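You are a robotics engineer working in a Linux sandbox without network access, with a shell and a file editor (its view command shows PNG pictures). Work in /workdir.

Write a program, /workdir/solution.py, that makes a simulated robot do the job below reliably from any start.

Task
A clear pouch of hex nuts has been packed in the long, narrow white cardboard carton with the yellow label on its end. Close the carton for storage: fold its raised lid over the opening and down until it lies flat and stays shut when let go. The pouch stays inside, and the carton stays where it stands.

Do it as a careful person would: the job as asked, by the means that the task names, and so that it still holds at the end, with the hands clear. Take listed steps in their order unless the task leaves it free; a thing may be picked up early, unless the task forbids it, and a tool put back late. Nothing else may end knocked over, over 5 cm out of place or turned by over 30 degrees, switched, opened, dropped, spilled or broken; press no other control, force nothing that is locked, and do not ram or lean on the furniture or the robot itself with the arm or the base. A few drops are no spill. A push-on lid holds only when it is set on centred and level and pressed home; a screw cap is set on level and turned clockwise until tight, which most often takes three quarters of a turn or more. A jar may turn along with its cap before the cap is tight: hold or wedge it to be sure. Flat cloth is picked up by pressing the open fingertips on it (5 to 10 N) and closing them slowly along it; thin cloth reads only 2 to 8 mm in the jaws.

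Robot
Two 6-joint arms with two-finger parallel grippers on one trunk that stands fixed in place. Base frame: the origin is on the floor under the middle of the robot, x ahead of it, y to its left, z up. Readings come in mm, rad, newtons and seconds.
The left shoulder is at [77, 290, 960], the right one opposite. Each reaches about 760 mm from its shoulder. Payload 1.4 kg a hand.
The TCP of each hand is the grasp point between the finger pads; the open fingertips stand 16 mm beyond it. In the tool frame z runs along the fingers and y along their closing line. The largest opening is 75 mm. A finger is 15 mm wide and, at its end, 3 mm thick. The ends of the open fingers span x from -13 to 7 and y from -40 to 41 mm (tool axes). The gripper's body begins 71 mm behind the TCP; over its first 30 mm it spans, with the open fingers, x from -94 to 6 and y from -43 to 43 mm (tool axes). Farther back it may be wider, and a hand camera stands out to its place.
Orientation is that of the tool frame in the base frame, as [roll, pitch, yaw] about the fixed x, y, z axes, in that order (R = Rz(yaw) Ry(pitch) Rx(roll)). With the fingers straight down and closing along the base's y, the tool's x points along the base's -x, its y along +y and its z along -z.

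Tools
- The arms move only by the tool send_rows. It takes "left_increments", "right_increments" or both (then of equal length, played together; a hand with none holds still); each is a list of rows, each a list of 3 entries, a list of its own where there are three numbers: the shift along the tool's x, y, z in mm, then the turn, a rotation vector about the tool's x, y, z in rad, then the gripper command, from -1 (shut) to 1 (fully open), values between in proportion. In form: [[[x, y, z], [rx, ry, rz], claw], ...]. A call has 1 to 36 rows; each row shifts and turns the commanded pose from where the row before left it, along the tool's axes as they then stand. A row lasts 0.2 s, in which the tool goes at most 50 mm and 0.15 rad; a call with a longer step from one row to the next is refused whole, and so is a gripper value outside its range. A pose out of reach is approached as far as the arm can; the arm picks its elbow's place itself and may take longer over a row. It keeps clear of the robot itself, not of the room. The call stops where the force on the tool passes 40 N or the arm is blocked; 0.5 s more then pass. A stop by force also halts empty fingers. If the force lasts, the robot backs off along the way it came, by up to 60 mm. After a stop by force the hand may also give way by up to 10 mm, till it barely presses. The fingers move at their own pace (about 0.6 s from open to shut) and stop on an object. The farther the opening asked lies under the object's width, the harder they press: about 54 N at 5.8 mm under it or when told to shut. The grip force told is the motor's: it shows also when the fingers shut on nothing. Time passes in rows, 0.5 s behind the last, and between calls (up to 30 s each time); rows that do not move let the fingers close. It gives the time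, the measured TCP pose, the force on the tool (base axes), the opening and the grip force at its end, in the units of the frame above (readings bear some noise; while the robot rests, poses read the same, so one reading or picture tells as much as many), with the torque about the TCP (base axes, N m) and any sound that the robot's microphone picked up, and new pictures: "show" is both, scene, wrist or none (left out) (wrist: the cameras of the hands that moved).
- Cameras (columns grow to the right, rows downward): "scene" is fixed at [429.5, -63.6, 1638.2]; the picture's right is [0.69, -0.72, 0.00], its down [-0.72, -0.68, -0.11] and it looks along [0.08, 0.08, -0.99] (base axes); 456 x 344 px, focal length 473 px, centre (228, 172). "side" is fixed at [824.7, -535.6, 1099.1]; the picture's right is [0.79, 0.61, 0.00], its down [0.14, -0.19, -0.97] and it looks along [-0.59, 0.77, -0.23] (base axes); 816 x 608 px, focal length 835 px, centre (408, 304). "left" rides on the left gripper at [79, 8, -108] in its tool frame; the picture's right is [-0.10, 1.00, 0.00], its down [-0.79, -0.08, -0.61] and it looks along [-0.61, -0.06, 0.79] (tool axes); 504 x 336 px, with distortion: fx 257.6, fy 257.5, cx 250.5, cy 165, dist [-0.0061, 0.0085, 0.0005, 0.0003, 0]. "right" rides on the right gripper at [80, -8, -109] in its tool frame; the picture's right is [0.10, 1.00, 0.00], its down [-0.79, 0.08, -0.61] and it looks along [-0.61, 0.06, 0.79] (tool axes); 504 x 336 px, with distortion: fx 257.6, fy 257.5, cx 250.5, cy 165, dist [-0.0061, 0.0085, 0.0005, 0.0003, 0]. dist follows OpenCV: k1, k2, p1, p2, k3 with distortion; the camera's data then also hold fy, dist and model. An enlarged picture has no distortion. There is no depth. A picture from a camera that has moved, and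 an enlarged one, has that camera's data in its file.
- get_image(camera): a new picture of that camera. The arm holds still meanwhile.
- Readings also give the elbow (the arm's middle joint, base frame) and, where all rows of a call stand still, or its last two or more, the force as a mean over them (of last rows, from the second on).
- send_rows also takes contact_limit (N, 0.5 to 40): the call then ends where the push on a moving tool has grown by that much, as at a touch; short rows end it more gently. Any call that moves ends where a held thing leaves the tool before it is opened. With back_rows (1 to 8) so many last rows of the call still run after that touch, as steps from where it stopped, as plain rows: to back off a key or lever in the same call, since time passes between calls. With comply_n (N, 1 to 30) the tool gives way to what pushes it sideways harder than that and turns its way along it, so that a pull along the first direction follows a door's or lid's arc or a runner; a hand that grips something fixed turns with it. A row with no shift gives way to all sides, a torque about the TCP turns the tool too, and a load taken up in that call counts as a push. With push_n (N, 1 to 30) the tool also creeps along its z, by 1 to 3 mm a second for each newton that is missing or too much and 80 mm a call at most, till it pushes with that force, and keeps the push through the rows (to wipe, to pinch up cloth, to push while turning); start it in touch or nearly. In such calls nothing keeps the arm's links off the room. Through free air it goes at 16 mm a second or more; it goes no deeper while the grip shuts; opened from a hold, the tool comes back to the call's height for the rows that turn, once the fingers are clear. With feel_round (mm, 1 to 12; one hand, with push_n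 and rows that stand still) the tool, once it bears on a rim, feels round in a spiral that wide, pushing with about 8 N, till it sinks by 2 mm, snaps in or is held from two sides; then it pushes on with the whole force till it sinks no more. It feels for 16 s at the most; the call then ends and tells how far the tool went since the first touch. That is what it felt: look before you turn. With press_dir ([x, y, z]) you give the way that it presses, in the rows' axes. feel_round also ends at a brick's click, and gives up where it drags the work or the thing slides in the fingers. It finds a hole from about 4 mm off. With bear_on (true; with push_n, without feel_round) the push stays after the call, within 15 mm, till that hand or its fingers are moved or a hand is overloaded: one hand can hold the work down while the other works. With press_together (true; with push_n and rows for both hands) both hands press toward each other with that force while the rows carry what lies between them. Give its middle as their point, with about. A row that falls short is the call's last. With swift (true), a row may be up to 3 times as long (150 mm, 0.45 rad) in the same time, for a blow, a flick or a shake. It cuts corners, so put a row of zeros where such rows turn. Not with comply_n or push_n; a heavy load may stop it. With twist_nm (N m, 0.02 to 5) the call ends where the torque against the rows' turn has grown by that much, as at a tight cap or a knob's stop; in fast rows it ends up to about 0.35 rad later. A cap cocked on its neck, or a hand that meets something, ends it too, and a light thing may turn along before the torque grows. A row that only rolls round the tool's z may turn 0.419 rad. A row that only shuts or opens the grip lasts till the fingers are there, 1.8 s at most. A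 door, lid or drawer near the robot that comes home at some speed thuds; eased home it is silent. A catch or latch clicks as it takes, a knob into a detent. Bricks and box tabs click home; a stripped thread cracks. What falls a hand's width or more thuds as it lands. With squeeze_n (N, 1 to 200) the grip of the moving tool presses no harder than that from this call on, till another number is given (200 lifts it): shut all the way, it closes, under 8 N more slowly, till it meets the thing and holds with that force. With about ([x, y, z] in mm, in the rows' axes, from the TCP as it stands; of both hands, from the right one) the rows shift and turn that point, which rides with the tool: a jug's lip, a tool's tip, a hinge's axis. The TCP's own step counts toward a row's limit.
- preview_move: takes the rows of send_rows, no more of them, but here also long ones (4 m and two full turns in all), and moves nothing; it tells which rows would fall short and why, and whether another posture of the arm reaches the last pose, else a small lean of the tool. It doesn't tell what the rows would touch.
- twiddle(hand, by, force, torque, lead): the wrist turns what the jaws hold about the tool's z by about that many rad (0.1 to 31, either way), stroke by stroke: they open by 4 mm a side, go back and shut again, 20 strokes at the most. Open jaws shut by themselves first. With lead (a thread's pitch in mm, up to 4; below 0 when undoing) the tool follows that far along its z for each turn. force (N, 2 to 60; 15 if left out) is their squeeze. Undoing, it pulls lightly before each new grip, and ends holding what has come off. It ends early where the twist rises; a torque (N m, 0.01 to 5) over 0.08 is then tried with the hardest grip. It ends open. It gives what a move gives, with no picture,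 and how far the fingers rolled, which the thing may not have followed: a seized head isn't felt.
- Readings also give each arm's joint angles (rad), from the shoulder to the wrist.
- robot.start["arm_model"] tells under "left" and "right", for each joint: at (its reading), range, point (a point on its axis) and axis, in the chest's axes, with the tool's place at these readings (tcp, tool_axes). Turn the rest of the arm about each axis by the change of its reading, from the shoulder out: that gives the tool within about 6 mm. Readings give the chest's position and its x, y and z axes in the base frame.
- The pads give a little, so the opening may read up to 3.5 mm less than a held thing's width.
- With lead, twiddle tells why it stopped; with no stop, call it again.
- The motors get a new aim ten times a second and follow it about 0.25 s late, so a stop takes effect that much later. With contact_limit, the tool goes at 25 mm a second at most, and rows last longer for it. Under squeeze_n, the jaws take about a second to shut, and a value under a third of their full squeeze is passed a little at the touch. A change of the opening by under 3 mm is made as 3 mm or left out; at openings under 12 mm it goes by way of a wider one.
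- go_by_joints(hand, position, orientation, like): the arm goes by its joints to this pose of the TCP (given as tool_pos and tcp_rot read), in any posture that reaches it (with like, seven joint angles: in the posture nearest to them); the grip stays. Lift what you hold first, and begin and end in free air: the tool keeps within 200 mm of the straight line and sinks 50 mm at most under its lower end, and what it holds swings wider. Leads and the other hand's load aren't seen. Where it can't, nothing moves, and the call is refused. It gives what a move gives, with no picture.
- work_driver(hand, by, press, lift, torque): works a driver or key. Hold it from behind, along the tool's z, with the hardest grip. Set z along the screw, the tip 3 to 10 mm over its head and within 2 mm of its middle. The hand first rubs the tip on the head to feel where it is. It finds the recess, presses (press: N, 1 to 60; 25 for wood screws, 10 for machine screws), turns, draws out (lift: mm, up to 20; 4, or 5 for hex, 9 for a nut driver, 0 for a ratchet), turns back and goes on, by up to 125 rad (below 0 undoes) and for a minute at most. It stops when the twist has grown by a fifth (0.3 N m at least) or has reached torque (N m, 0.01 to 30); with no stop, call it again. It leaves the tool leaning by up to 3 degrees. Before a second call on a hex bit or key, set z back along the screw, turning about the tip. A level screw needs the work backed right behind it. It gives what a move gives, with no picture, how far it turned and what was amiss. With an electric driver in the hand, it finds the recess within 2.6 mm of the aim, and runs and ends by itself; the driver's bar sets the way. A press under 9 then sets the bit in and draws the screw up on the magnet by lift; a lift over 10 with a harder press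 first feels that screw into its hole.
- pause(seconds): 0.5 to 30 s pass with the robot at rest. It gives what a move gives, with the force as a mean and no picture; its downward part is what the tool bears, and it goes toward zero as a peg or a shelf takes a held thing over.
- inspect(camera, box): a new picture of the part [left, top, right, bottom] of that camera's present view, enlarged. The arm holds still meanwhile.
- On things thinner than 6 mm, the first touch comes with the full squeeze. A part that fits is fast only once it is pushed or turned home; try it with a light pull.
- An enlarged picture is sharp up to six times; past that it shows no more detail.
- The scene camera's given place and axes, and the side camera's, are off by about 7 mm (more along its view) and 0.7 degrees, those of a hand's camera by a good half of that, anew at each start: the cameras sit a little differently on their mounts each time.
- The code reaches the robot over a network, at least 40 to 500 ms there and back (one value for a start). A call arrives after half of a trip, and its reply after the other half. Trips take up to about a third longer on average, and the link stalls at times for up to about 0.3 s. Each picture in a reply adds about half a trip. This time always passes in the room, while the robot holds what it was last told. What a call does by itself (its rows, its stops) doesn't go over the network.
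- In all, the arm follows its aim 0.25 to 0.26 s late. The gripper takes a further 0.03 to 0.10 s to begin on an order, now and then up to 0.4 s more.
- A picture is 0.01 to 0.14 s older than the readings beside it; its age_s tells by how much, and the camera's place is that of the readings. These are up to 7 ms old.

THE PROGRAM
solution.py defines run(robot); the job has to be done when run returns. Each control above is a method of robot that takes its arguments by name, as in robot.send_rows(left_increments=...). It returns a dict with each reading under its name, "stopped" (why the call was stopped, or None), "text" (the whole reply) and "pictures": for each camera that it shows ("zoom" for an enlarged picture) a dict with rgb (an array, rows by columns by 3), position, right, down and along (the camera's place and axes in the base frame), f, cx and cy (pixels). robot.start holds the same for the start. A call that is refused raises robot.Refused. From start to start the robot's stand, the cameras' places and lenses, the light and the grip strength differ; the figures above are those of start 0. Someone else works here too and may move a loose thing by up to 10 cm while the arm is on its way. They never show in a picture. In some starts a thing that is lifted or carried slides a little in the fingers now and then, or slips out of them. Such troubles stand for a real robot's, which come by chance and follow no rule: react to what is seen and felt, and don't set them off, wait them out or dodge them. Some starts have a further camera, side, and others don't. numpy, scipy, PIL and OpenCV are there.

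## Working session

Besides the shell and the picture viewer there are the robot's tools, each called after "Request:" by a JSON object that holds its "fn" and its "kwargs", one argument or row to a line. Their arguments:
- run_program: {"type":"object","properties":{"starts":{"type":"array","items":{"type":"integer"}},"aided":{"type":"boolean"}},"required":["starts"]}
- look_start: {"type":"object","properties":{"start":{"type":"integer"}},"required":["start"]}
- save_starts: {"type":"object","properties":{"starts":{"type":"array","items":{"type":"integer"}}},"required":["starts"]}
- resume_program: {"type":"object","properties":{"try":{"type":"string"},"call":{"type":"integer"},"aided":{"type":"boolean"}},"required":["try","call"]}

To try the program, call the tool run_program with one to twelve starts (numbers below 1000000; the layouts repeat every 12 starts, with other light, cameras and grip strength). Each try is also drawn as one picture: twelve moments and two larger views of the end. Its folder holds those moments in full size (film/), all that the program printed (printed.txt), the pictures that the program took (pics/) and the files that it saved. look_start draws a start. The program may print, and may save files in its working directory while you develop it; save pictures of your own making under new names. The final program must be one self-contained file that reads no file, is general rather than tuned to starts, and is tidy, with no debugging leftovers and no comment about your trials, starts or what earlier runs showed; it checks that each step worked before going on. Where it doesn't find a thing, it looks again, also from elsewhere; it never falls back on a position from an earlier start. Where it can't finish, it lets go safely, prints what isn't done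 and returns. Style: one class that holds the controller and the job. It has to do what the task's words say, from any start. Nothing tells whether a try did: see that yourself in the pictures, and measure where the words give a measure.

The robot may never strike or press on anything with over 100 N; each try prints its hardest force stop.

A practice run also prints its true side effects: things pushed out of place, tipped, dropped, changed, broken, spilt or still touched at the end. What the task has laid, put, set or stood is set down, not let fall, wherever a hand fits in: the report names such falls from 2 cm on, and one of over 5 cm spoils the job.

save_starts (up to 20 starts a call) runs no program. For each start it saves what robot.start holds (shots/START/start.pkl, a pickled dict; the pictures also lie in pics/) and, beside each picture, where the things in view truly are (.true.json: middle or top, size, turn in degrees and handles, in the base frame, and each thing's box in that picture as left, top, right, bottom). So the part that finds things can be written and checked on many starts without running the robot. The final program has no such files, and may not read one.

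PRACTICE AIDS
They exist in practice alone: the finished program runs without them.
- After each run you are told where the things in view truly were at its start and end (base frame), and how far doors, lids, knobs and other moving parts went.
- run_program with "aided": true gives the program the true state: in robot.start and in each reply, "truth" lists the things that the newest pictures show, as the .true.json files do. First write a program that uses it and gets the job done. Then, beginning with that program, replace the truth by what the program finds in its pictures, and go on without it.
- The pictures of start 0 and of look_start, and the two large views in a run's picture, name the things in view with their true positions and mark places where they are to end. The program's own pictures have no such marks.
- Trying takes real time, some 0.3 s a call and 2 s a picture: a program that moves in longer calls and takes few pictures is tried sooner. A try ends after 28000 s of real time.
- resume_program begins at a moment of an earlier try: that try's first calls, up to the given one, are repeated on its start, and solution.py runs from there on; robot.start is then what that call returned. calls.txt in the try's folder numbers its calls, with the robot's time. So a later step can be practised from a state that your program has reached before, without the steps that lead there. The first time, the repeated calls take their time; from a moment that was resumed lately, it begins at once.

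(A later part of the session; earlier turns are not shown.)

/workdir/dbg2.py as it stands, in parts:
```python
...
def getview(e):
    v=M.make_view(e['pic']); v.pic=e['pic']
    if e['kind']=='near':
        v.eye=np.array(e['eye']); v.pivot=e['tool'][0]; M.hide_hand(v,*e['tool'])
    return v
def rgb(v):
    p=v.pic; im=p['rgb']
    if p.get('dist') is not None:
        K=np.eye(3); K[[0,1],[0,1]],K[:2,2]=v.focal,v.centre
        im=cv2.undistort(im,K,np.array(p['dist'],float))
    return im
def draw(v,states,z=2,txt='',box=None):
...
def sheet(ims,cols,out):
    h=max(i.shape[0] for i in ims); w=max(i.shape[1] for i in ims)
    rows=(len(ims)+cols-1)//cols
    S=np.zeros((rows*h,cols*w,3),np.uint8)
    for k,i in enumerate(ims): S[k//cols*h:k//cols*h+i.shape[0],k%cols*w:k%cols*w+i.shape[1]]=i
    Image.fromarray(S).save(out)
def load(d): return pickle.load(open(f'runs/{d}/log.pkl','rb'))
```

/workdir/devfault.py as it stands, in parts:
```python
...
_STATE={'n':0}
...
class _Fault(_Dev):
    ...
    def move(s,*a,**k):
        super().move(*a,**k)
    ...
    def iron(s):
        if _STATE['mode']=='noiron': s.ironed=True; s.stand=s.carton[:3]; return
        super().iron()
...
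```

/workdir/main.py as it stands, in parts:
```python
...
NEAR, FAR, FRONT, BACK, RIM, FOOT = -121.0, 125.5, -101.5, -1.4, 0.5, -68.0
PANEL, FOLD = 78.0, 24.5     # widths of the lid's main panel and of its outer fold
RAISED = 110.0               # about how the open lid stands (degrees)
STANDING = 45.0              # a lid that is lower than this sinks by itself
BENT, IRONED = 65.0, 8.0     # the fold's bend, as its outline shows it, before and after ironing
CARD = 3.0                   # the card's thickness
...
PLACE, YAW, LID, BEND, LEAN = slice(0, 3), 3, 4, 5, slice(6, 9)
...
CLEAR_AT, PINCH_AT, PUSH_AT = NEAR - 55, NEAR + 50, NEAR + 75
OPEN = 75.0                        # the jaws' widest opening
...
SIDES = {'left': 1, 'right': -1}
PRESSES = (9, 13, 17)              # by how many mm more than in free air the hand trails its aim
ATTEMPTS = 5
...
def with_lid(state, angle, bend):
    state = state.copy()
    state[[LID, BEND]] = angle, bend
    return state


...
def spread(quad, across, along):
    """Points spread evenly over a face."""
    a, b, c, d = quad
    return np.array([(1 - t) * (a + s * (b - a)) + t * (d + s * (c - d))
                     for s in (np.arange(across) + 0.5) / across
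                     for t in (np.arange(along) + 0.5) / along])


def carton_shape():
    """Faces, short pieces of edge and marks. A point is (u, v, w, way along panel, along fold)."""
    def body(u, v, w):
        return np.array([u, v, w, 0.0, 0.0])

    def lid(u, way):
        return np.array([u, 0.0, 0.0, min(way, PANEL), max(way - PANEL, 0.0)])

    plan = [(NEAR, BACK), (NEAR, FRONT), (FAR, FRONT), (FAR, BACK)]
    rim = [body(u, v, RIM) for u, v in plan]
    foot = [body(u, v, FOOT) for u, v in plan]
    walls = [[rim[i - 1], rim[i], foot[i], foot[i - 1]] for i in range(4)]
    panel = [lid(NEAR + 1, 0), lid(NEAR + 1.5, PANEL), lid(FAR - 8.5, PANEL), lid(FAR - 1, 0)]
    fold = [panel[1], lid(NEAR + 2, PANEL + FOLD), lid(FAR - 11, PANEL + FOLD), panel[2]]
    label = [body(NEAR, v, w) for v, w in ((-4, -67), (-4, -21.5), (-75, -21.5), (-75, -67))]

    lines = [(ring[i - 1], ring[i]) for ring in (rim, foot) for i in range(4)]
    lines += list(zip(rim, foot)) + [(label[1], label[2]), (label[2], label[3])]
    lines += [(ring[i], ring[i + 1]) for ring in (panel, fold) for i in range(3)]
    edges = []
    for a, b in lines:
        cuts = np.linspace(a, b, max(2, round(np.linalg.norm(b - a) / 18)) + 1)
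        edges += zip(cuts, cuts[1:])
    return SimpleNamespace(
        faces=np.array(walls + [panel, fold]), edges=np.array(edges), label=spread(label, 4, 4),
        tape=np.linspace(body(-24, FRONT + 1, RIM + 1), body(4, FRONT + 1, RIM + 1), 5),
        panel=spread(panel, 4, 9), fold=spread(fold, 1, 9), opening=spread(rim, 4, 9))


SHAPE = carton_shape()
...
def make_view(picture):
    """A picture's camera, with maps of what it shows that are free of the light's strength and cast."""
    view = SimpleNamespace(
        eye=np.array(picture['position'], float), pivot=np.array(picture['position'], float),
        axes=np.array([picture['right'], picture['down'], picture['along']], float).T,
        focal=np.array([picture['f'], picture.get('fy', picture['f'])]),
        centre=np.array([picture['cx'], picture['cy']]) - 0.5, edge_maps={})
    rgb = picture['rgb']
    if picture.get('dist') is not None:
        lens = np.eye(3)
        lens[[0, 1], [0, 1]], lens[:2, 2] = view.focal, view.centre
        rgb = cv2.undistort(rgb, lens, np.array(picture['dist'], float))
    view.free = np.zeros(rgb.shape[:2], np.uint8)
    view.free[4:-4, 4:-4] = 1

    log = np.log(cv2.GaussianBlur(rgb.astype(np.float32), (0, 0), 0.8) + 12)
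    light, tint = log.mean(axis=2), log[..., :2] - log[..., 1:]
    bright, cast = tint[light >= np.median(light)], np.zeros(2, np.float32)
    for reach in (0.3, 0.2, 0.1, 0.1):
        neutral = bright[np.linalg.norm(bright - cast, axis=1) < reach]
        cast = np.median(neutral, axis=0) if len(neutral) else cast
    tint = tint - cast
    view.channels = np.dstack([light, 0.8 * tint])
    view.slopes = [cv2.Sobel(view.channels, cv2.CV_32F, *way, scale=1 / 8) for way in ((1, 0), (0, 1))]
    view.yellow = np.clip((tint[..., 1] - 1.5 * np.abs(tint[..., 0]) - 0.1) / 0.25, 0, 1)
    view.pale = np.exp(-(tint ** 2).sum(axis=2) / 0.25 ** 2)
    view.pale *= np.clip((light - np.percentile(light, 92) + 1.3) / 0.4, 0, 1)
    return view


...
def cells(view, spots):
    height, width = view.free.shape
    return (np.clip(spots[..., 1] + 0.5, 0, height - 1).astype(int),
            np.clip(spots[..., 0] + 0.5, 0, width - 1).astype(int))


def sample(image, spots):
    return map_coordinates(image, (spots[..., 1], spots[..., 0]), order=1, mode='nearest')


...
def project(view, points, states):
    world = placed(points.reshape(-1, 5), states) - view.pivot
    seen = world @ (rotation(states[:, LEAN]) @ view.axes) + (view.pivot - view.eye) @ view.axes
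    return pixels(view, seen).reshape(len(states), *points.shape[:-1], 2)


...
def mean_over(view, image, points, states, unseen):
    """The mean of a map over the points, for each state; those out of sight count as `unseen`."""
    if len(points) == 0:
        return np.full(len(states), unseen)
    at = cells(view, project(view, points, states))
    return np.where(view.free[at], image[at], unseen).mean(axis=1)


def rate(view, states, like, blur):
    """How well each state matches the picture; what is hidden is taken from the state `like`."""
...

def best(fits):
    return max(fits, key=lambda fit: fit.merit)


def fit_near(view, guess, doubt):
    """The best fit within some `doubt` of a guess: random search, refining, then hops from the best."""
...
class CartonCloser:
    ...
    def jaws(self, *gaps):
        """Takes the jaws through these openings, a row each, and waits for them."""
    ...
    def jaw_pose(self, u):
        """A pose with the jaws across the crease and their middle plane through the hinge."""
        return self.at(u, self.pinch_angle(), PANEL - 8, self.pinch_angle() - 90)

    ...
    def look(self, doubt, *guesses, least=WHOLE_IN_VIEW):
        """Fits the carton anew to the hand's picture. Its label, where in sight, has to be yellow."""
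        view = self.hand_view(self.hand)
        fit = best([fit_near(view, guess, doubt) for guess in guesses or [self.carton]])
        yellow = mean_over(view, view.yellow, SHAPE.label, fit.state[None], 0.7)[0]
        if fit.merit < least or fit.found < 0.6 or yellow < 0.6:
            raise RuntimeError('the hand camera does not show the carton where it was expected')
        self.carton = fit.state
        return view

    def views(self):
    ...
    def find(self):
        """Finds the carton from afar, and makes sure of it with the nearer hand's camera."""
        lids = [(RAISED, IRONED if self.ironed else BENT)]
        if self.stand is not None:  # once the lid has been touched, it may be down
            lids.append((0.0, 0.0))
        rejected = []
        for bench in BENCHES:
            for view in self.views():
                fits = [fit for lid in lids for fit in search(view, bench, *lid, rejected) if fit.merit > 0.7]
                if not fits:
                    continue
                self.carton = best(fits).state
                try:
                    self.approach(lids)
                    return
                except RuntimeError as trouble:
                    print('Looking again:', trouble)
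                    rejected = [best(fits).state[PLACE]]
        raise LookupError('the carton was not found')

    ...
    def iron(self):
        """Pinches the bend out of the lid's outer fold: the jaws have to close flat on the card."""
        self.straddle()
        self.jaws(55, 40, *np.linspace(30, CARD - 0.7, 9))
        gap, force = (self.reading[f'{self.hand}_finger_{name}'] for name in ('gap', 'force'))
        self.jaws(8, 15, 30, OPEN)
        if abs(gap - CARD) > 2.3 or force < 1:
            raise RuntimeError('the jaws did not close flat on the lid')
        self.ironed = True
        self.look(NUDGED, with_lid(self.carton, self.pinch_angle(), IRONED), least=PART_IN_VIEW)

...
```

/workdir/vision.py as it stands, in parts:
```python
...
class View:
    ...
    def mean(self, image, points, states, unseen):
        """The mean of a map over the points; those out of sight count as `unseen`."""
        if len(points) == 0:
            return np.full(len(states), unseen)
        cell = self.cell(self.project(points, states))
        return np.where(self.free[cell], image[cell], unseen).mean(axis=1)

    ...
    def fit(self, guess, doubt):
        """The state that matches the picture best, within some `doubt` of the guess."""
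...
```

```bash
cd /workdir && sed -n 315,345p main.py && cat dbg2.py && grep -h gap runs/017_*/dev.txt && ls runs/017_start135 && grep -h "gap" runs/012_*/dev.txt
```

```text
def search(view, bench, angle, bend, rejected):
    """The likeliest fits anywhere before the robot, away from the rejected places."""
    x, y = np.meshgrid(np.arange(380, 860, 6.0), np.arange(-420, 420, 6.0))
    middles = np.column_stack([x.ravel(), y.ravel(), np.full(x.size, bench - FOOT)])
    seen = (middles - view.eye) @ view.axes
    paleness = np.mean([view.pale[cells(view, pixels(view, seen + [18 * i - 36, 18 * j - 36, 0] @ view.axes))]
                        for i, j in np.ndindex(5, 5)], axis=0)
    middles = middles[(paleness > 0.5) & (view.free[cells(view, pixels(view, seen))] > 0)]
    starts = []
    for yaw in np.arange(-60, 61, 3.0):
        states = np.zeros((len(middles), 9))
        states[:, PLACE] = middles - turn('z', yaw) @ [0, FRONT / 2, 0]
        states[:, [YAW, LID, BEND]] = yaw, angle, bend
        for place in rejected:
            states = states[np.linalg.norm(states[:, :2] - place[:2], axis=1) > 40]
        if len(states):
            rating = rate(view, states, np.r_[600, 0, states[0, 2:]], 2)
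            starts.append((rating.max(), states[rating.argmax()]))
    starts.sort(key=lambda start: -start[0])
    return [refine(view, state, state, AFAR) for _, state in starts[:10]]


# ----------------------------------------------------------------------------------------- the job

class CartonCloser:
    """Holds the robot's controller and does the job. A step that fails raises RuntimeError."""

    def __init__(self, robot):
        self.robot = robot
        self.troubles = (RuntimeError, robot.Refused)
import pickle, numpy as np, cv2, importlib, sys
import main as M
from PIL import Image
np.set_printoptions(precision=1,suppress=True,linewidth=200)
def getview(e):
    v=M.make_view(e['pic']); v.pic=e['pic']
    if e['kind']=='near':
        v.eye=np.array(e['eye']); v.pivot=e['tool'][0]; M.hide_hand(v,*e['tool'])
    return v
def rgb(v):
    p=v.pic; im=p['rgb']
    if p.get('dist') is not None:
        K=np.eye(3); K[[0,1],[0,1]],K[:2,2]=v.focal,v.centre
        im=cv2.undistort(im,K,np.array(p['dist'],float))
    return im
def draw(v,states,z=2,txt='',box=None):
    im=cv2.resize(rgb(v),None,fx=z,fy=z,interpolation=cv2.INTER_CUBIC)
    for st,c in zip(states,[(255,0,0),(0,255,0),(0,0,255)]):
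        ends=M.project(v,M.unhidden(v,M.SHAPE.edges,st),st[None])[0]
        for a,b in (ends+0.5)*z-0.5:
            if np.abs(np.r_[a,b]).max()<1e4: cv2.line(im,tuple((a*16).astype(int)),tuple((b*16).astype(int)),c,1,cv2.LINE_AA,4)
    if box: im=im[box[1]*z:box[3]*z,box[0]*z:box[2]*z].copy()
    cv2.putText(im,txt,(5,15),0,0.5,(255,255,0),1)
    return im
def sheet(ims,cols,out):
    h=max(i.shape[0] for i in ims); w=max(i.shape[1] for i in ims)
    rows=(len(ims)+cols-1)//cols
    S=np.zeros((rows*h,cols*w,3),np.uint8)
    for k,i in enumerate(ims): S[k//cols*h:k//cols*h+i.shape[0],k%cols*w:k%cols*w+i.shape[1]]=i
    Image.fromarray(S).save(out)
def load(d): return pickle.load(open(f'runs/{d}/log.pkl','rb'))
  gap 2.9 3.7
  gap 3.2 0.1
  gap 2.9 0.2
  gap 2.7 0.2
  gap 2.6 2.9
  gap 2.9 3.9
  gap 2.6 0.1
  gap 2.8 5.1
  gap 2.4 4.1
  gap 2.5 3.4
  gap 1.4 59.0
  gap 2.7 1.8
  gap 2.8 1.1
  gap 2.6 6.1
calls.txt
dev.txt
film
film.png
log.pkl
pics
printed.txt
solution.py
  gap 2.4 2.1
  gap 2.7 4.8
  gap 2.1 4.7
  gap 2.7 6.4
  gap 2.6 3.8
  gap 2.2 3.9
  gap 2.8 2.6
```

```bash
cd /workdir && cat > tmp/t6.py <<'E'
import sys; sys.path.insert(0,'/workdir')
from dbg2 import *
ims=[]
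for d,cl in (('017_start135',97),('017_start121',205),('017_start777173',73),('017_start777173',130)):
    L=[e for e in load(d) if e['kind']=='near' and round(e['clock'])==cl]
    v=getview(L[0]); ims.append(draw(v,[e['state'] for e in L],2,f'{d} {cl}',box=(100,0,420,250)))
    ims.append(draw(v,[],2,'',box=(100,0,420,250)))
sheet(ims[:4],2,'tmp/a.png'); sheet(ims[4:],2,'tmp/b.png')
E
python3 tmp/t6.py
```

```text
(no output)
```

View /workdir/tmp/a.png

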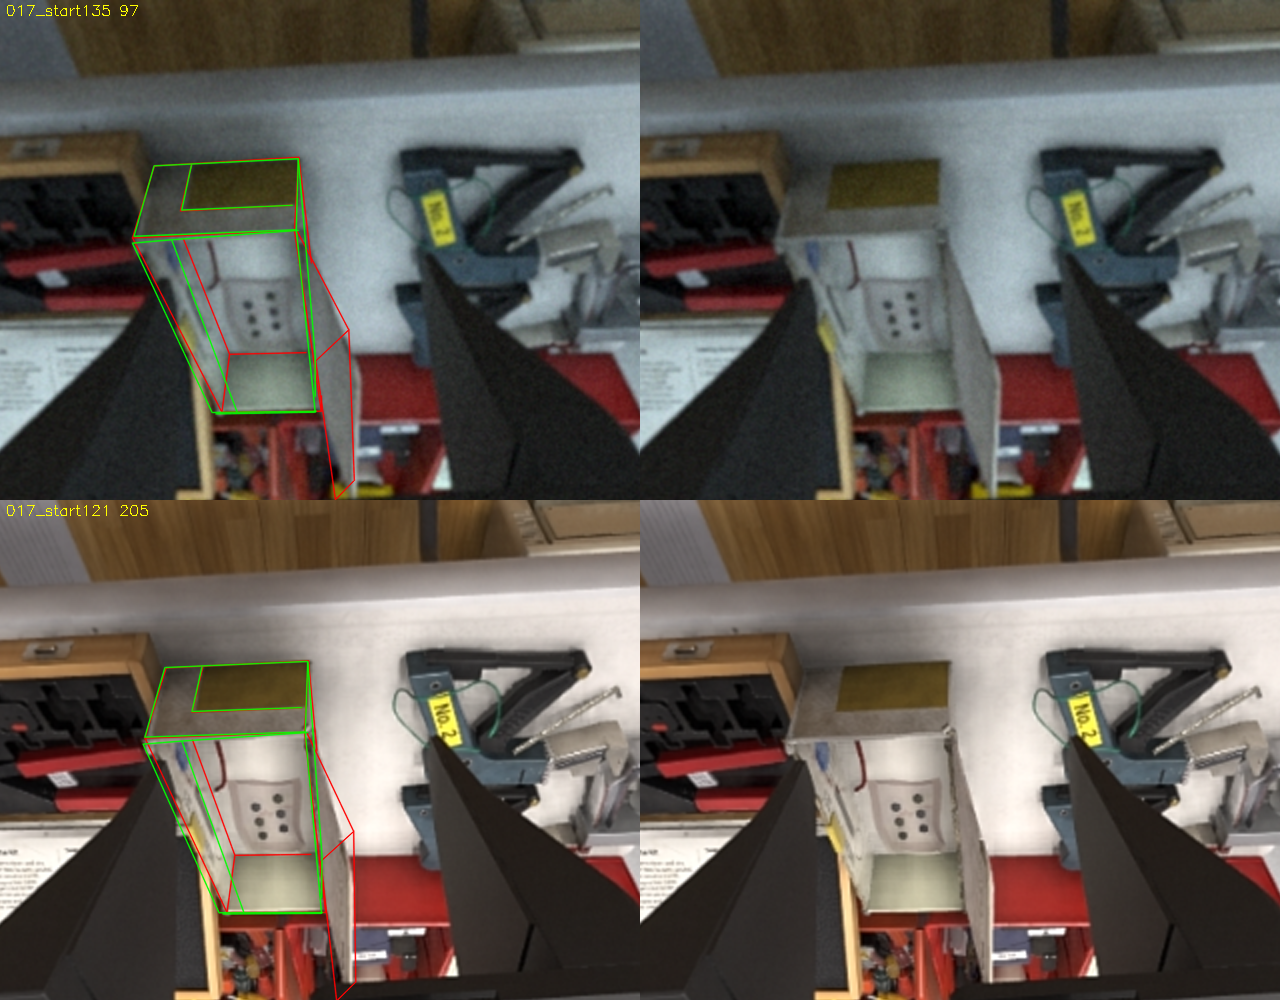

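View /workdir/tmp/b.png

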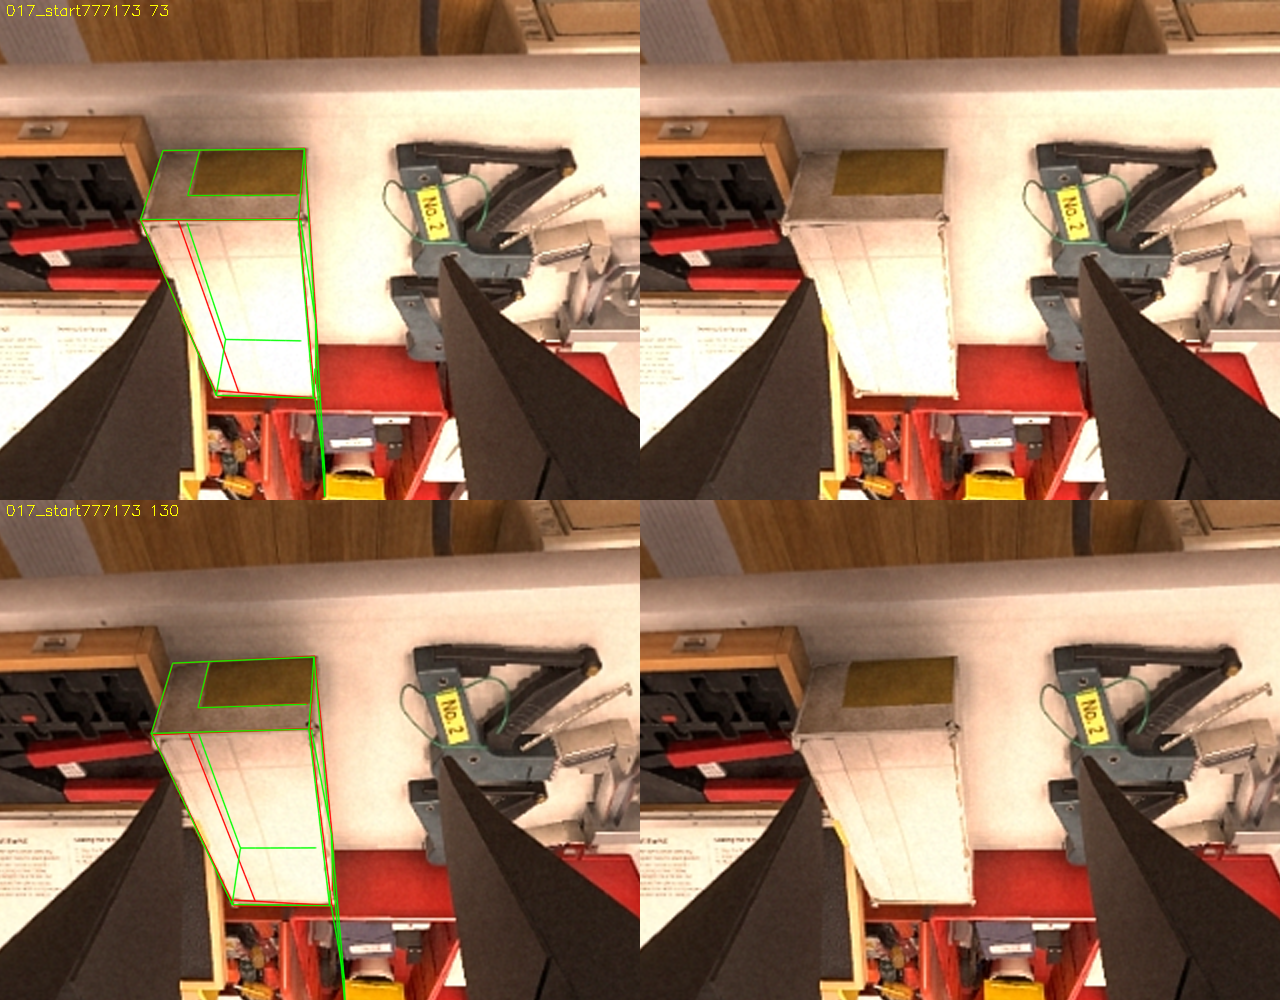

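```bash
cd /workdir && ls runs/*/log.pkl | wc -l && cat > tmp/t7.py <<'E'
import sys,glob; sys.path.insert(0,'/workdir')
from dbg2 import *
def lid(u,way): return np.array([u,0,0,way,0.])
cover=M.spread([lid(M.NEAR+25,12),lid(M.NEAR+25,66),lid(M.FAR-30,66),lid(M.FAR-30,12)],24,60)
for f in sorted(glob.glob('runs/01[27]*/log.pkl')+glob.glob('runs/01[01]*/log.pkl')):
    d=f.split('/')[1]; L=[e for e in load(d) if e['kind']=='near']; out=[]
    seen=set()
    for e in L:
        if e['tool'][0][2]<915 or e['clock'] in seen: continue
        same=[x for x in L if x['clock']==e['clock']]; seen.add(e['clock'])
        b=max(same,key=lambda x:x['merit'])
        v=getview(b); st=M.with_lid(b['state'],0,0) if b['state'][4]>45 else b['state']
        sp=M.project(v,cover,st[None])[0]
        fr=v.free[M.cells(v,sp)]>0
        l=M.sample(v.channels[...,0],sp)[fr]
        if not len(l): continue
        g=np.hypot(M.sample(v.slopes[0][...,0],sp),M.sample(v.slopes[1][...,0],sp))[fr]
        out.append('%s%3.0f: %.2f %.3f'%('D' if b['state'][4]<45 else 'S',b['clock'],np.median(l)-np.percentile(l,2),np.percentile(g,90)))
    print(d,' | '.join(out))
E
python3 tmp/t7.py
```

```text
39
010_start0 S 16: 0.36 0.095 | D 67: 0.31 0.019 | D 96: 0.29 0.019
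010_start1 S 16: 0.40 0.104 | S 72: 0.40 0.113 | D137: 0.30 0.019 | D171: 0.30 0.019
010_start5 S 14: 0.43 0.094 | D 58: 0.24 0.018 | D 90: 0.33 0.019
011_start20 S 18: 0.34 0.090 | D 73: 0.30 0.018 | D104: 0.28 0.018
011_start21 S 15: 0.36 0.097 | D 63: 0.27 0.018 | D 94: 0.27 0.018
011_start22 S 14: 0.50 0.127 | D 66: 0.34 0.022 | D 97: 0.34 0.021
011_start23 S 15: 0.34 0.088 | D 65: 0.32 0.020 | D 99: 0.31 0.018
011_start24 S 18: 0.40 0.105 | D 68: 0.23 0.018 | D 97: 0.18 0.011
011_start25 S 15: 0.46 0.099 | D 72: 0.34 0.020 | D104: 0.34 0.020
011_start26 S 15: 0.43 0.110 | D 74: 0.38 0.022 | D106: 0.38 0.023
011_start27 S 15: 0.40 0.101 | D 73: 0.23 0.019 | D103: 0.25 0.019
011_start28 S 14: 0.44 0.114 | D 60: 0.34 0.020 | D 92: 0.31 0.018
012_start0 S 60: 0.33 0.104 | D113: 0.31 0.017 | D143: 0.28 0.017
012_start10 S 17: 0.37 0.102 | D 68: 0.32 0.019 | D 96: 0.26 0.015 | D131: 0.27 0.017
012_start3 S 18: 0.64 0.090 | S 38: 0.39 0.104 | S 42: 0.41 0.093 | D100: 0.31 0.019 | D128: 0.28 0.020
012_start4 S 14: 0.44 0.105 | S 19: 0.34 0.090 | S 23: 0.35 0.087 | D 80: 0.26 0.017 | D116: 0.27 0.017
012_start6 S 18: 0.47 0.120 | S 49: 0.44 0.124 | D 96: 0.31 0.023 | D130: 0.32 0.023
012_start7 S 43: 0.36 0.086 | D 94: 0.32 0.017 | D126: 0.32 0.016
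012_start8 S 17: 0.41 0.103 | D 41: 0.33 0.020 | D 73: 0.27 0.021 | D105: 0.25 0.020 | D139: 0.26 0.020 | D166: 0.35 0.020 | D171: 0.29 0.020 | D207: 0.25 0.019 | D244: 0.26 0.019 | D283: 0.33 0.021
012_start9 S 18: 0.44 0.084 | D 69: 0.41 0.019 | D100: 0.39 0.021
017_start108 S 17: 0.33 0.082 | S 20: 0.36 0.080 | D 78: 0.28 0.016 | D107: 0.30 0.016
017_start121 S 17: 0.45 0.107 | D 76: 0.44 0.106 | D 81: 0.40 0.099 | S141: 0.46 0.111 | D199: 0.39 0.101 | D205: 0.40 0.103 | S266: 0.50 0.109
017_start124 S 14: 0.35 0.080 | S 17: 0.34 0.080 | D 62: 0.27 0.017 | D 94: 0.29 0.018
017_start132 S 15: 0.40 0.101 | S 19: 0.43 0.110 | D 70: 0.19 0.012 | D100: 0.26 0.014
017_start135 S 15: 0.33 0.085 | S 19: 0.34 0.079 | D 91: 0.32 0.084 | D 97: 0.34 0.085 | D154: 0.34 0.083 | D159: 0.32 0.084 | D215: 0.33 0.086 | D221: 0.34 0.086 | D277: 0.34 0.083 | D283: 0.31 0.078
017_start5142 S 18: 0.44 0.112 | D 66: 0.12 0.009 | D 97: 0.23 0.015
017_start5147 S 16: 0.45 0.120 | S 20: 0.47 0.118 | D 86: 0.30 0.020 | D119: 0.31 0.021
017_start5151 S 14: 0.54 0.124 | S 18: 0.43 0.108 | D 68: 0.25 0.021 | D 96: 0.33 0.022
017_start777164 S 18: 0.47 0.107 | D 71: 0.38 0.023 | D101: 0.32 0.021
017_start777173 S 16: 0.49 0.105 | D 73: 0.14 0.008 | D 97: 0.18 0.010 | D130: 0.16 0.012
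017_start777174 S 16: 0.37 0.080 | S 20: 0.34 0.076 | D 83: 0.31 0.017 | D121: 0.31 0.018
017_start777177 S 17: 0.46 0.101 | S 21: 0.44 0.109 | D 77: 0.26 0.020 | D111: 0.27 0.020
```

```bash
cd /workdir && cp main.py tmp/main_v017.py && python3 - <<'E'
s=open('main.py').read()
def rep(a,b):
    global s
    assert s.count(a)==1,(a,s.count(a)); s=s.replace(a,b)
rep("""PRESSES = (9, 13, 17) ""","""PINCHES = (2.2, 1.5, 0.8)          # openings asked for, one after another, till the jaws bear
PRESSES = (9, 13, 17) """)
rep("""    label = [body(NEAR, v, w)""","""    middle = [lid(NEAR + 25, 12), lid(NEAR + 25, PANEL - 12), lid(FAR - 30, PANEL - 12), lid(FAR - 30, 12)]
    label = [body(NEAR, v, w)""")
rep("""        panel=spread(panel, 4, 9), fold=spread(fold, 1, 9), opening=spread(rim, 4, 9))""",
"""        panel=spread(panel, 4, 9), fold=spread(fold, 1, 9), opening=spread(rim, 4, 9),
        middle=spread(middle, 24, 60))""")
rep("""    bright, cast = tint[light >= np.median(light)], np.zeros(2, np.float32)
""","""    sound = np.where(rgb.max(axis=2) < 245, light, -np.inf)  # overexposed pixels have lost their tint
    bright, cast = tint[sound >= np.median(sound)], np.zeros(2, np.float32)
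""")
rep("""def best(fits):""","""def shows_contents(view, state):
    \"\"\"Whether the picture shows the carton's inside where a state has the plain middle of the lid.\"\"\"
    spots = project(view, SHAPE.middle, state[None])[0]
    busy = np.hypot(*(sample(slope[..., 0], spots) for slope in view.slopes))
    return np.mean((busy > 0.042) & (view.free[cells(view, spots)] > 0)) > 0.1


def best(fits):""")
rep("""        fit = best([fit_near(view, guess, doubt) for guess in guesses or [self.carton]])
        yellow = mean_over(view, view.yellow, SHAPE.label, fit.state[None], 0.7)[0]
        if fit.merit < least or fit.found < 0.6 or yellow < 0.6:
            raise RuntimeError('the hand camera does not show the carton where it was expected')
        self.carton = fit.state
        return view
""","""        fits = [fit_near(view, guess, doubt) for guess in guesses or [self.carton]]
        fits = [fit for fit in fits if fit.merit > least and fit.found > 0.6
                and mean_over(view, view.yellow, SHAPE.label, fit.state[None], 0.7)[0] > 0.6
                and (fit.state[LID] > STANDING or not shows_contents(view, fit.state))]
        if not fits:
            raise RuntimeError('the hand camera does not show the carton where it was expected')
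        self.carton = best(fits).state
        return view
""")
rep("""        lids = [(RAISED, IRONED if self.ironed else BENT)]
        if self.stand is not None:  # once the lid has been touched, it may be down
            lids.append((0.0, 0.0))
""","""        lids = [] if self.ironed else [(RAISED, BENT)]
        if self.stand is not None:  # once the lid has been touched, it may be straight or down
            lids += [(RAISED, IRONED), (0.0, 0.0)]
""")
rep("""        self.jaws(55, 40, *np.linspace(30, CARD - 0.7, 9))
        gap, force = (self.reading[f'{self.hand}_finger_{name}'] for name in ('gap', 'force'))
        self.jaws(8, 15, 30, OPEN)
        if abs(gap - CARD) > 2.3 or force < 1:
            raise RuntimeError('the jaws did not close flat on the lid')
        self.ironed = True
""","""        way_in = (55, 40, *np.linspace(30, 6, 8))
        for asked in PINCHES:
            self.jaws(*way_in, asked)
            gap, force = (self.reading[f'{self.hand}_finger_{name}'] for name in ('gap', 'force'))
            if force > 1:
                break
            way_in = (6, 6)
        self.jaws(8, 15, 30, OPEN)
        if force <= 1 or abs(gap - CARD) > 2.3:
            raise RuntimeError('the jaws did not close flat on the lid')
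        self.ironed = True
""")
open('main.py','w').write(s)
E
cat > tmp/t8.py <<'E'
import sys,glob; sys.path.insert(0,'/workdir'); sys.path.insert(0,'/workdir/tmp')
from dbg2 import *
import main_v017 as O
res=[]
for f in sorted(glob.glob('runs/01[0127]*/log.pkl')):
    d=f.split('/')[1]; L=[e for e in load(d) if e['kind']=='near']; out=[]; seen=set()
    for e in L:
        if e['clock'] in seen: continue
        same=[x for x in L if x['clock']==e['clock']]; seen.add(e['clock'])
        b=max(same,key=lambda x:x['merit'])
        if b['merit']<0.7: continue
        v=getview(b); st=b['state']; vo=O.make_view(b['pic'])
        y=M.mean_over(v,v.yellow,M.SHAPE.label,st[None],.7)[0]; yo=M.mean_over(v,vo.yellow,M.SHAPE.label,st[None],.7)[0]
        dp=M.rate(v,st[None],st,1)[0]; v.pale=vo.pale; v.yellow=vo.yellow; dp-=M.rate(v,st[None],st,1)[0]
        sp=M.project(v,M.SHAPE.middle,M.with_lid(st,0,0)[None])[0]
        busy=np.hypot(*(M.sample(s[...,0],sp) for s in v.slopes)); sh=np.mean((busy>0.042)&(v.free[M.cells(v,sp)]>0))
        res.append((y,yo,dp,sh,st[4],b['tool'][0][2]))
        if y<0.69 or yo<0.69: print(d,round(b['clock']),'%.2f %.2f %.3f'%(y,yo,dp))
r=np.array(res); np.set_printoptions(precision=3)
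print(len(r),'dmerit',np.percentile(r[:,2],[0,5,50,95,100]))
hi=r[r[:,5]>915]; print(np.sort(hi[:,3]))
print(np.sort(hi[:,0])[:15],np.sort(hi[:,1])[:15])
E
python3 tmp/t8.py
```

```text
012_start6 26 0.38 0.38 0.000
017_start777173 73 0.98 0.47 -0.005
266 dmerit [-0.01  -0.     0.     0.003  0.01 ]
[0.    0.    0.    0.    0.    0.    0.    0.    0.    0.    0.    0.    0.    0.    0.    0.    0.    0.    0.    0.    0.    0.    0.    0.    0.    0.    0.    0.    0.    0.    0.    0.    0.
 0.    0.    0.    0.    0.    0.    0.    0.001 0.001 0.001 0.001 0.001 0.001 0.001 0.001 0.001 0.001 0.001 0.001 0.002 0.002 0.003 0.003 0.003 0.003 0.003 0.004 0.004 0.004 0.005 0.005 0.005 0.006
 0.008 0.008 0.009 0.103 0.228 0.233 0.233 0.235 0.237 0.241 0.241 0.242 0.242 0.243 0.251 0.251 0.253 0.254 0.254 0.256 0.257 0.258 0.262 0.266 0.267 0.272 0.272 0.273 0.273 0.274 0.277 0.277 0.278
 0.287 0.29  0.292 0.294 0.294 0.295 0.296 0.297 0.297 0.298 0.306 0.308 0.312 0.313 0.314 0.318 0.319 0.322 0.324 0.324 0.324 0.326 0.326 0.33  0.33  0.331 0.336 0.337 0.343 0.36 ]
[0.756 0.763 0.842 0.852 0.852 0.861 0.864 0.869 0.869 0.871 0.873 0.875 0.883 0.888 0.895] [0.466 0.756 0.759 0.837 0.852 0.852 0.859 0.86  0.868 0.869 0.87  0.873 0.875 0.879 0.888]
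```

```bash
cd /workdir && sed -i 's/(view.free\[cells(view, spots)\] > 0)) > 0.1$/(view.free[cells(view, spots)] > 0)) > 0.07/' main.py && grep -n "0.042" main.py && cat main.py devtail.py > solution.py && python3 -m pyflakes main.py 2>&1 | head; awk 'length>110' main.py
```

```text
302:    return np.mean((busy > 0.042) & (view.free[cells(view, spots)] > 0)) > 0.07
python3.13: No module named pyflakes
```

Request:
{"fn": "run_program", "kwargs": {
  "starts": [135,121,777173]
}}

```text
start 135: the program ran to its end; ended at 102 s after 40 calls; force stops 0; side effects: none; picture: runs/018_start135/film.png
truly, at the start (base frame, mm): carton lid middle [591.0, -5.0, 844.0], turned to 110.0 degrees (shut 0.0, open 240.0); gun lever middle [504.0, 123.0, 753.0], turned to -0.0 degrees (shut 0.0, open 20.0); green tie wire middle [505.0, 71.0, 758.0]; wire hook middle [529.0, 163.0, 751.0], turned -56.0 degrees; outer fold of the carton lid middle [589.0, 1.0, 891.0], turned to 0.7 degrees (shut -58.0, open 150.0); termination gun middle [522.0, 127.0, 753.0], turned -90.0 degrees; clamp screw middle [547.0, 251.0, 756.0], turned to -0.0 degrees (shut 0.0, open 360.0); red marked die middle [491.0, -237.0, 757.0], turned -90.0 degrees; red jumper wire middle [531.0, -89.0, 745.0]; bench clamp middle [619.0, 247.0, 757.0], turned -90.0 degrees; gun lever middle [643.0, 134.0, 753.0], turned to -0.0 degrees (shut 0.0, open 20.0); clamp pad middle [621.0, 262.0, 756.0], slid to -0.0 (shut 12.0, open -36.0); orange marked die middle [491.0, -273.0, 757.0], turned -90.0 degrees; phone carton middle [593.0, -71.0, 775.0], turned -90.0 degrees; crimp tool handle middle [539.0, -217.0, 759.0], turned to -0.0 degrees (shut 0.0, open 13.0); termination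 gun middle [662.0, 138.0, 753.0], turned -90.0 degrees
truly, at the end (base frame, mm): carton lid middle [591.0, -57.0, 808.0], turned to 0.1 degrees (shut 0.0, open 240.0); yellow marked die middle [490.0, -348.0, 757.0], turned -90.0 degrees; orange marked die middle [491.0, -273.0, 757.0], turned -90.0 degrees; locator die middle [482.0, -387.0, 757.0], turned -90.0 degrees; red marked die middle [491.0, -237.0, 757.0], turned -90.0 degrees; crimp tool case middle [527.0, -306.0, 755.0], turned -90.0 degrees; spare screw packet middle [517.0, -422.0, 757.0], turned -90.0 degrees; clamp screw middle [547.0, 251.0, 756.0], turned to -0.0 degrees (shut 0.0, open 360.0); small hex key middle [493.0, -452.0, 752.0], turned -90.0 degrees; crimp tool handle middle [539.0, -217.0, 759.0], turned to -0.0 degrees (shut 0.0, open 13.0); wire hook middle [529.0, 163.0, 751.0], turned -56.0 degrees; gun lever middle [504.0, 123.0, 753.0], turned to -0.0 degrees (shut 0.0, open 20.0); crimp ram middle [555.0, -405.0, 758.0], slid to -0.0 (shut 0.0, open 4.0); crimp tool middle [572.0, -305.0, 759.0], turned -90.0 degrees; crimp gauge middle [566.0, -240.0, 753.0], turned -84.0 degrees; green tie wire middle [505.0, 71.0, 758.0]
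truly, parts that move: carton lid turns from 0 (shut) to 240 (open) degrees: 110 at the start, 0.1 to 110 on the way, 0.1 at the end; gun lever turns from 0 (shut) to 20 (open) degrees: -0 at the start, -0 to -0 on the way, -0 at the end; outer fold of the carton lid turns from -58 (shut) to 150 (open) degrees: 0.7 at the start, -58.5 to 0.7 on the way, -58.5 at the end; clamp screw turns from 0 (shut) to 360 (open) degrees: -0 at the start, -0 to -0 on the way, -0 at the end; gun lever turns from 0 (shut) to 20 (open) degrees: -0 at the start, -0 to -0 on the way, -0 at the end; clamp pad slides from 12 (shut) to -36 (open) mm: -0 at the start, -0 to -0 on the way, -0 at the end; crimp tool handle turns from 0 (shut) to 13 (open) degrees: -0 at the start, -0 to -0 on the way, -0 at the end; gun lever turns from 0 (shut) to 20 (open) degrees: -0 at the start, -0 to -0 on the way, -0 at the end
The carton is shut.

start 121: the program ran to its end; ended at 103 s after 43 calls; force stops 0; side effects: none; picture: runs/018_start121/film.png
truly, at the start (base frame, mm): carton lid middle [641.0, 95.0, 844.0], turned to 110.0 degrees (shut 0.0, open 240.0); gun lever middle [554.0, 223.0, 753.0], turned to -0.0 degrees (shut 0.0, open 20.0); green tie wire middle [555.0, 171.0, 758.0]; red marked die middle [541.0, -137.0, 757.0], turned -90.0 degrees; orange marked die middle [541.0, -173.0, 757.0], turned -90.0 degrees; wire hook middle [579.0, 263.0, 751.0], turned -56.0 degrees; outer fold of the carton lid middle [639.0, 101.0, 891.0], turned to 0.7 degrees (shut -58.0, open 150.0); yellow marked die middle [540.0, -248.0, 757.0], turned -90.0 degrees; termination gun middle [572.0, 227.0, 753.0], turned -90.0 degrees; locator die middle [532.0,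 -287.0, 757.0], turned -90.0 degrees; crimp tool handle middle [589.0, -118.0, 759.0], turned to -0.0 degrees (shut 0.0, open 13.0); crimp tool case middle [577.0, -206.0, 755.0], turned -90.0 degrees; clamp screw middle [597.0, 351.0, 756.0], turned to -0.0 degrees (shut 0.0, open 360.0); crimp gauge middle [616.0, -140.0, 753.0], turned -84.0 degrees; red jumper wire middle [581.0, 11.0, 745.0]; spare screw packet middle [567.0, -322.0, 757.0], turned -90.0 degrees
truly, at the end (base frame, mm): carton lid middle [641.0, 43.0, 808.0], turned to 0.1 degrees (shut 0.0, open 240.0); locator die middle [532.0, -287.0, 757.0], turned -90.0 degrees; yellow marked die middle [540.0, -248.0, 757.0], turned -90.0 degrees; small hex key middle [543.0, -352.0, 752.0], turned -90.0 degrees; spare screw packet middle [567.0, -322.0, 757.0], turned -90.0 degrees; gun lever middle [554.0, 223.0, 753.0], turned to -0.0 degrees (shut 0.0, open 20.0); orange marked die middle [541.0, -173.0, 757.0], turned -90.0 degrees; wire hook middle [579.0, 263.0, 751.0], turned -56.0 degrees; green tie wire middle [555.0, 171.0, 758.0]; red marked die middle [541.0, -137.0, 757.0], turned -90.0 degrees; clamp screw middle [597.0, 351.0, 756.0], turned to -0.0 degrees (shut 0.0, open 360.0); crimp tool case middle [577.0, -206.0, 755.0], turned -90.0 degrees; crimp ram middle [605.0, -305.0, 758.0], slid to -0.0 (shut 0.0, open 4.0); termination gun middle [572.0, 227.0, 753.0], turned -90.0 degrees; crimp tool middle [622.0, -205.0, 759.0], turned -90.0 degrees; crimp tool handle middle [589.0, -118.0, 759.0], turned to -0.0 degrees (shut 0.0, open 13.0)
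truly, parts that move: carton lid turns from 0 (shut) to 240 (open) degrees: 110 at the start, 0.1 to 110 on the way, 0.1 at the end; gun lever turns from 0 (shut) to 20 (open) degrees: -0 at the start, -0 to -0 on the way, -0 at the end; outer fold of the carton lid turns from -58 (shut) to 150 (open) degrees: 0.7 at the start, -58.5 to 0.7 on the way, -58.5 at the end; crimp tool handle turns from 0 (shut) to 13 (open) degrees: -0 at the start, -0 to -0 on the way, -0 at the end; clamp screw turns from 0 (shut) to 360 (open) degrees: -0 at the start, -0 to -0 on the way, -0 at the end; crimp ram slides from 0 (shut) to 4 (open) mm: -0 at the start, -0 to -0 on the way, -0 at the end; gun lever turns from 0 (shut) to 20 (open) degrees: -0 at the start, -0 to -0 on the way, -0 at the end; gun lever turns from 0 (shut) to 20 (open) degrees: -0 at the start, -0 to -0 on the way, -0 at the end
The carton is shut.

start 777173: the program ran to its end; ended at 111 s after 42 calls; force stops 0; side effects: none; picture: runs/018_start777173/film.png
truly, at the start (base frame, mm): carton lid middle [591.0, 45.0, 844.0], turned to 110.0 degrees (shut 0.0, open 240.0); green tie wire middle [505.0, 121.0, 758.0]; outer fold of the carton lid middle [589.0, 51.0, 891.0], turned to 0.7 degrees (shut -58.0, open 150.0); gun lever middle [504.0, 173.0, 753.0], turned to -0.0 degrees (shut 0.0, open 20.0); termination gun middle [522.0, 177.0, 753.0], turned -90.0 degrees; wire hook middle [529.0, 213.0, 751.0], turned -56.0 degrees; red marked die middle [491.0, -187.0, 757.0], turned -90.0 degrees; orange marked die middle [491.0, -223.0, 757.0], turned -90.0 degrees; red jumper wire middle [531.0, -39.0, 745.0]; crimp tool handle middle [539.0, -167.0, 759.0], turned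 to -0.0 degrees (shut 0.0, open 13.0); clamp screw middle [547.0, 301.0, 756.0], turned to -0.0 degrees (shut 0.0, open 360.0); phone carton middle [593.0, -21.0, 775.0], turned -90.0 degrees; yellow marked die middle [490.0, -298.0, 757.0], turned -90.0 degrees; crimp tool case middle [527.0, -255.0, 755.0], turned -90.0 degrees; crimp gauge middle [566.0, -190.0, 753.0], turned -84.0 degrees; gun lever middle [643.0, 184.0, 753.0], turned to -0.0 degrees (shut 0.0, open 20.0)
truly, at the end (base frame, mm): carton lid middle [592.0, -8.0, 808.0], turned to 0.1 degrees (shut 0.0, open 240.0); locator die middle [482.0, -337.0, 757.0], turned -90.0 degrees; yellow marked die middle [490.0, -298.0, 757.0], turned -90.0 degrees; orange marked die middle [491.0, -223.0, 757.0], turned -90.0 degrees; small hex key middle [493.0, -402.0, 752.0], turned -90.0 degrees; spare screw packet middle [517.0, -372.0, 757.0], turned -90.0 degrees; red marked die middle [491.0, -187.0, 757.0], turned -90.0 degrees; crimp tool case middle [527.0, -256.0, 755.0], turned -90.0 degrees; gun lever middle [504.0, 173.0, 753.0], turned to -0.0 degrees (shut 0.0, open 20.0); clamp screw middle [547.0, 301.0, 756.0], turned to -0.0 degrees (shut 0.0, open 360.0); wire hook middle [529.0, 213.0, 751.0], turned -56.0 degrees; crimp ram middle [555.0, -354.0, 758.0], slid to -0.0 (shut 0.0, open 4.0); green tie wire middle [505.0, 121.0, 758.0]; crimp tool handle middle [539.0, -167.0, 759.0], turned to -0.0 degrees (shut 0.0, open 13.0); crimp tool middle [572.0, -255.0, 759.0], turned -90.0 degrees; termination gun middle [522.0, 177.0, 753.0], turned -90.0 degrees
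truly, parts that move: carton lid turns from 0 (shut) to 240 (open) degrees: 110 at the start, 0.1 to 110 on the way, 0.1 at the end; outer fold of the carton lid turns from -58 (shut) to 150 (open) degrees: 0.7 at the start, -58.5 to 0.7 on the way, -58.5 at the end; gun lever turns from 0 (shut) to 20 (open) degrees: -0 at the start, -0 to -0 on the way, -0 at the end; crimp tool handle turns from 0 (shut) to 13 (open) degrees: -0 at the start, -0 to -0 on the way, -0 at the end; clamp screw turns from 0 (shut) to 360 (open) degrees: -0 at the start, -0 to -0 on the way, -0 at the end; gun lever turns from 0 (shut) to 20 (open) degrees: -0 at the start, -0 to -0 on the way, -0 at the end; gun lever turns from 0 (shut) to 20 (open) degrees: -0 at the start, -0 to -0 on the way, -0 at the end; clamp pad slides from 12 (shut) to -36 (open) mm: -0 at the start, -0 to -0 on the way, -0 at the end
The carton is shut.
```

```bash
cd /workdir && grep -h -E "gap|thud" runs/018_*/dev.txt; cat devfault.py; cat mkfault.py
```

```text
  t45 heard: thud
  gap 2.1 2.1
  t84 heard: thud
  t42 heard: thud
  gap 2.2 4.4
  t84 heard: thud
  gap 2.3 1.7
  t88 heard: thud
  t89 heard: thud

# ---- fault injection, chosen by the start's scene-camera position
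_se2=search
_STATE={'n':0}
def _mode(robot):
    import json
    table=json.loads('''%s''')
    return table.get('%%.1f'%%robot.start['pictures']['scene']['position'][0])
def search(view,*a):
    fs=_se2(view,*a); m=_STATE['mode']; _STATE['n']+=1
    if m=='shift' and _STATE['n']==1:
        for f in fs: f.state[:2]+=[55,-60]
    if m=='shift2' and _STATE['n']==1:
        for f in fs: f.state[:2]+=[-40,85]
    fixed=not hasattr(view,'_hand')
    if m=='handview' and fixed: return []
    if m=='side' and (not fixed or view.eye[2]>1400): return []
    return fs
class _Fault(_Dev):
    def hand_view(s,h):
        v=super().hand_view(h); v._hand=1; return v
    def move(s,*a,**k):
        super().move(*a,**k)
    def straddle(s):
        if _STATE['mode']=='late' and not _STATE.get('done'):
            _STATE['done']=1; s.carton=s.carton+np.r_[-45,40,np.zeros(7)]
        super().straddle()
    def iron(s):
        if _STATE['mode']=='noiron': s.ironed=True; s.stand=s.carton[:3]; return
        super().iron()
    def fold_over(s):
        super().fold_over()
        if _STATE['mode']=='down' and not _STATE.get('done'):
            _STATE['done']=1; raise RuntimeError('injected')
    def __setattr__(s,k,v):
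        if k=='hand' and _STATE['mode']=='right': v='right'
        object.__setattr__(s,k,v)
def run(robot):
    _STATE['mode']=_mode(robot); print('MODE',_STATE['mode'])
    _C[0]=_Fault(robot); _C[0].run()
import pickle,json,sys
t={}
for a in sys.argv[1:]:
    n,m=a.split(':'); st=pickle.load(open(f'shots/{n}/start.pkl','rb'))
    t['%.1f'%st['pictures']['scene']['position'][0]]=m; print(n,m,list(st['pictures']))
open('solution.py','w').write(open('main.py').read()+open('devtail.py').read()+open('devfault.py').read()%json.dumps(t))
```

```bash
cd /workdir && python3 - <<'E'
s=open('devfault.py').read()
s=s.replace("""        super().iron()
    def fold_over(s):
""","""        first=not _STATE.get('done')
        super().iron()
        if _STATE['mode']=='alarm' and first:
            _STATE['done']=1; s.ironed=False; raise RuntimeError('injected alarm')
    def jaws(s,*g):
        m=_STATE['mode']
        if m=='weak' and g[-1]==PINCHES[0]: g=g[:-1]+(3.8,)
        if m=='empty' and g[0]==55 and not _STATE.get('done'):
            _STATE['done']=1; s.move(s.jaw_pose(CLEAR_AT))
        super().jaws(*g)
    def fingertip(s,angle,radius,u=PUSH_AT):
        if _STATE['mode']=='miss' and not _STATE.get('swept'): u=CLEAR_AT
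        return super().fingertip(angle,radius,u)
    def fold_over(s):
        if _STATE['mode']=='miss' and not _STATE.get('swept'):
            try: return super().fold_over()
            finally: _STATE['swept']=1
""")
open('devfault.py','w').write(s)
E
python3 mkfault.py 11:alarm 12:weak 13:empty 15:miss
```

```text
11 alarm ['scene', 'right', 'left', 'side']
12 weak ['scene', 'right', 'left', 'side']
13 empty ['scene', 'right', 'left', 'side']
15 miss ['scene', 'right', 'left', 'side']
```

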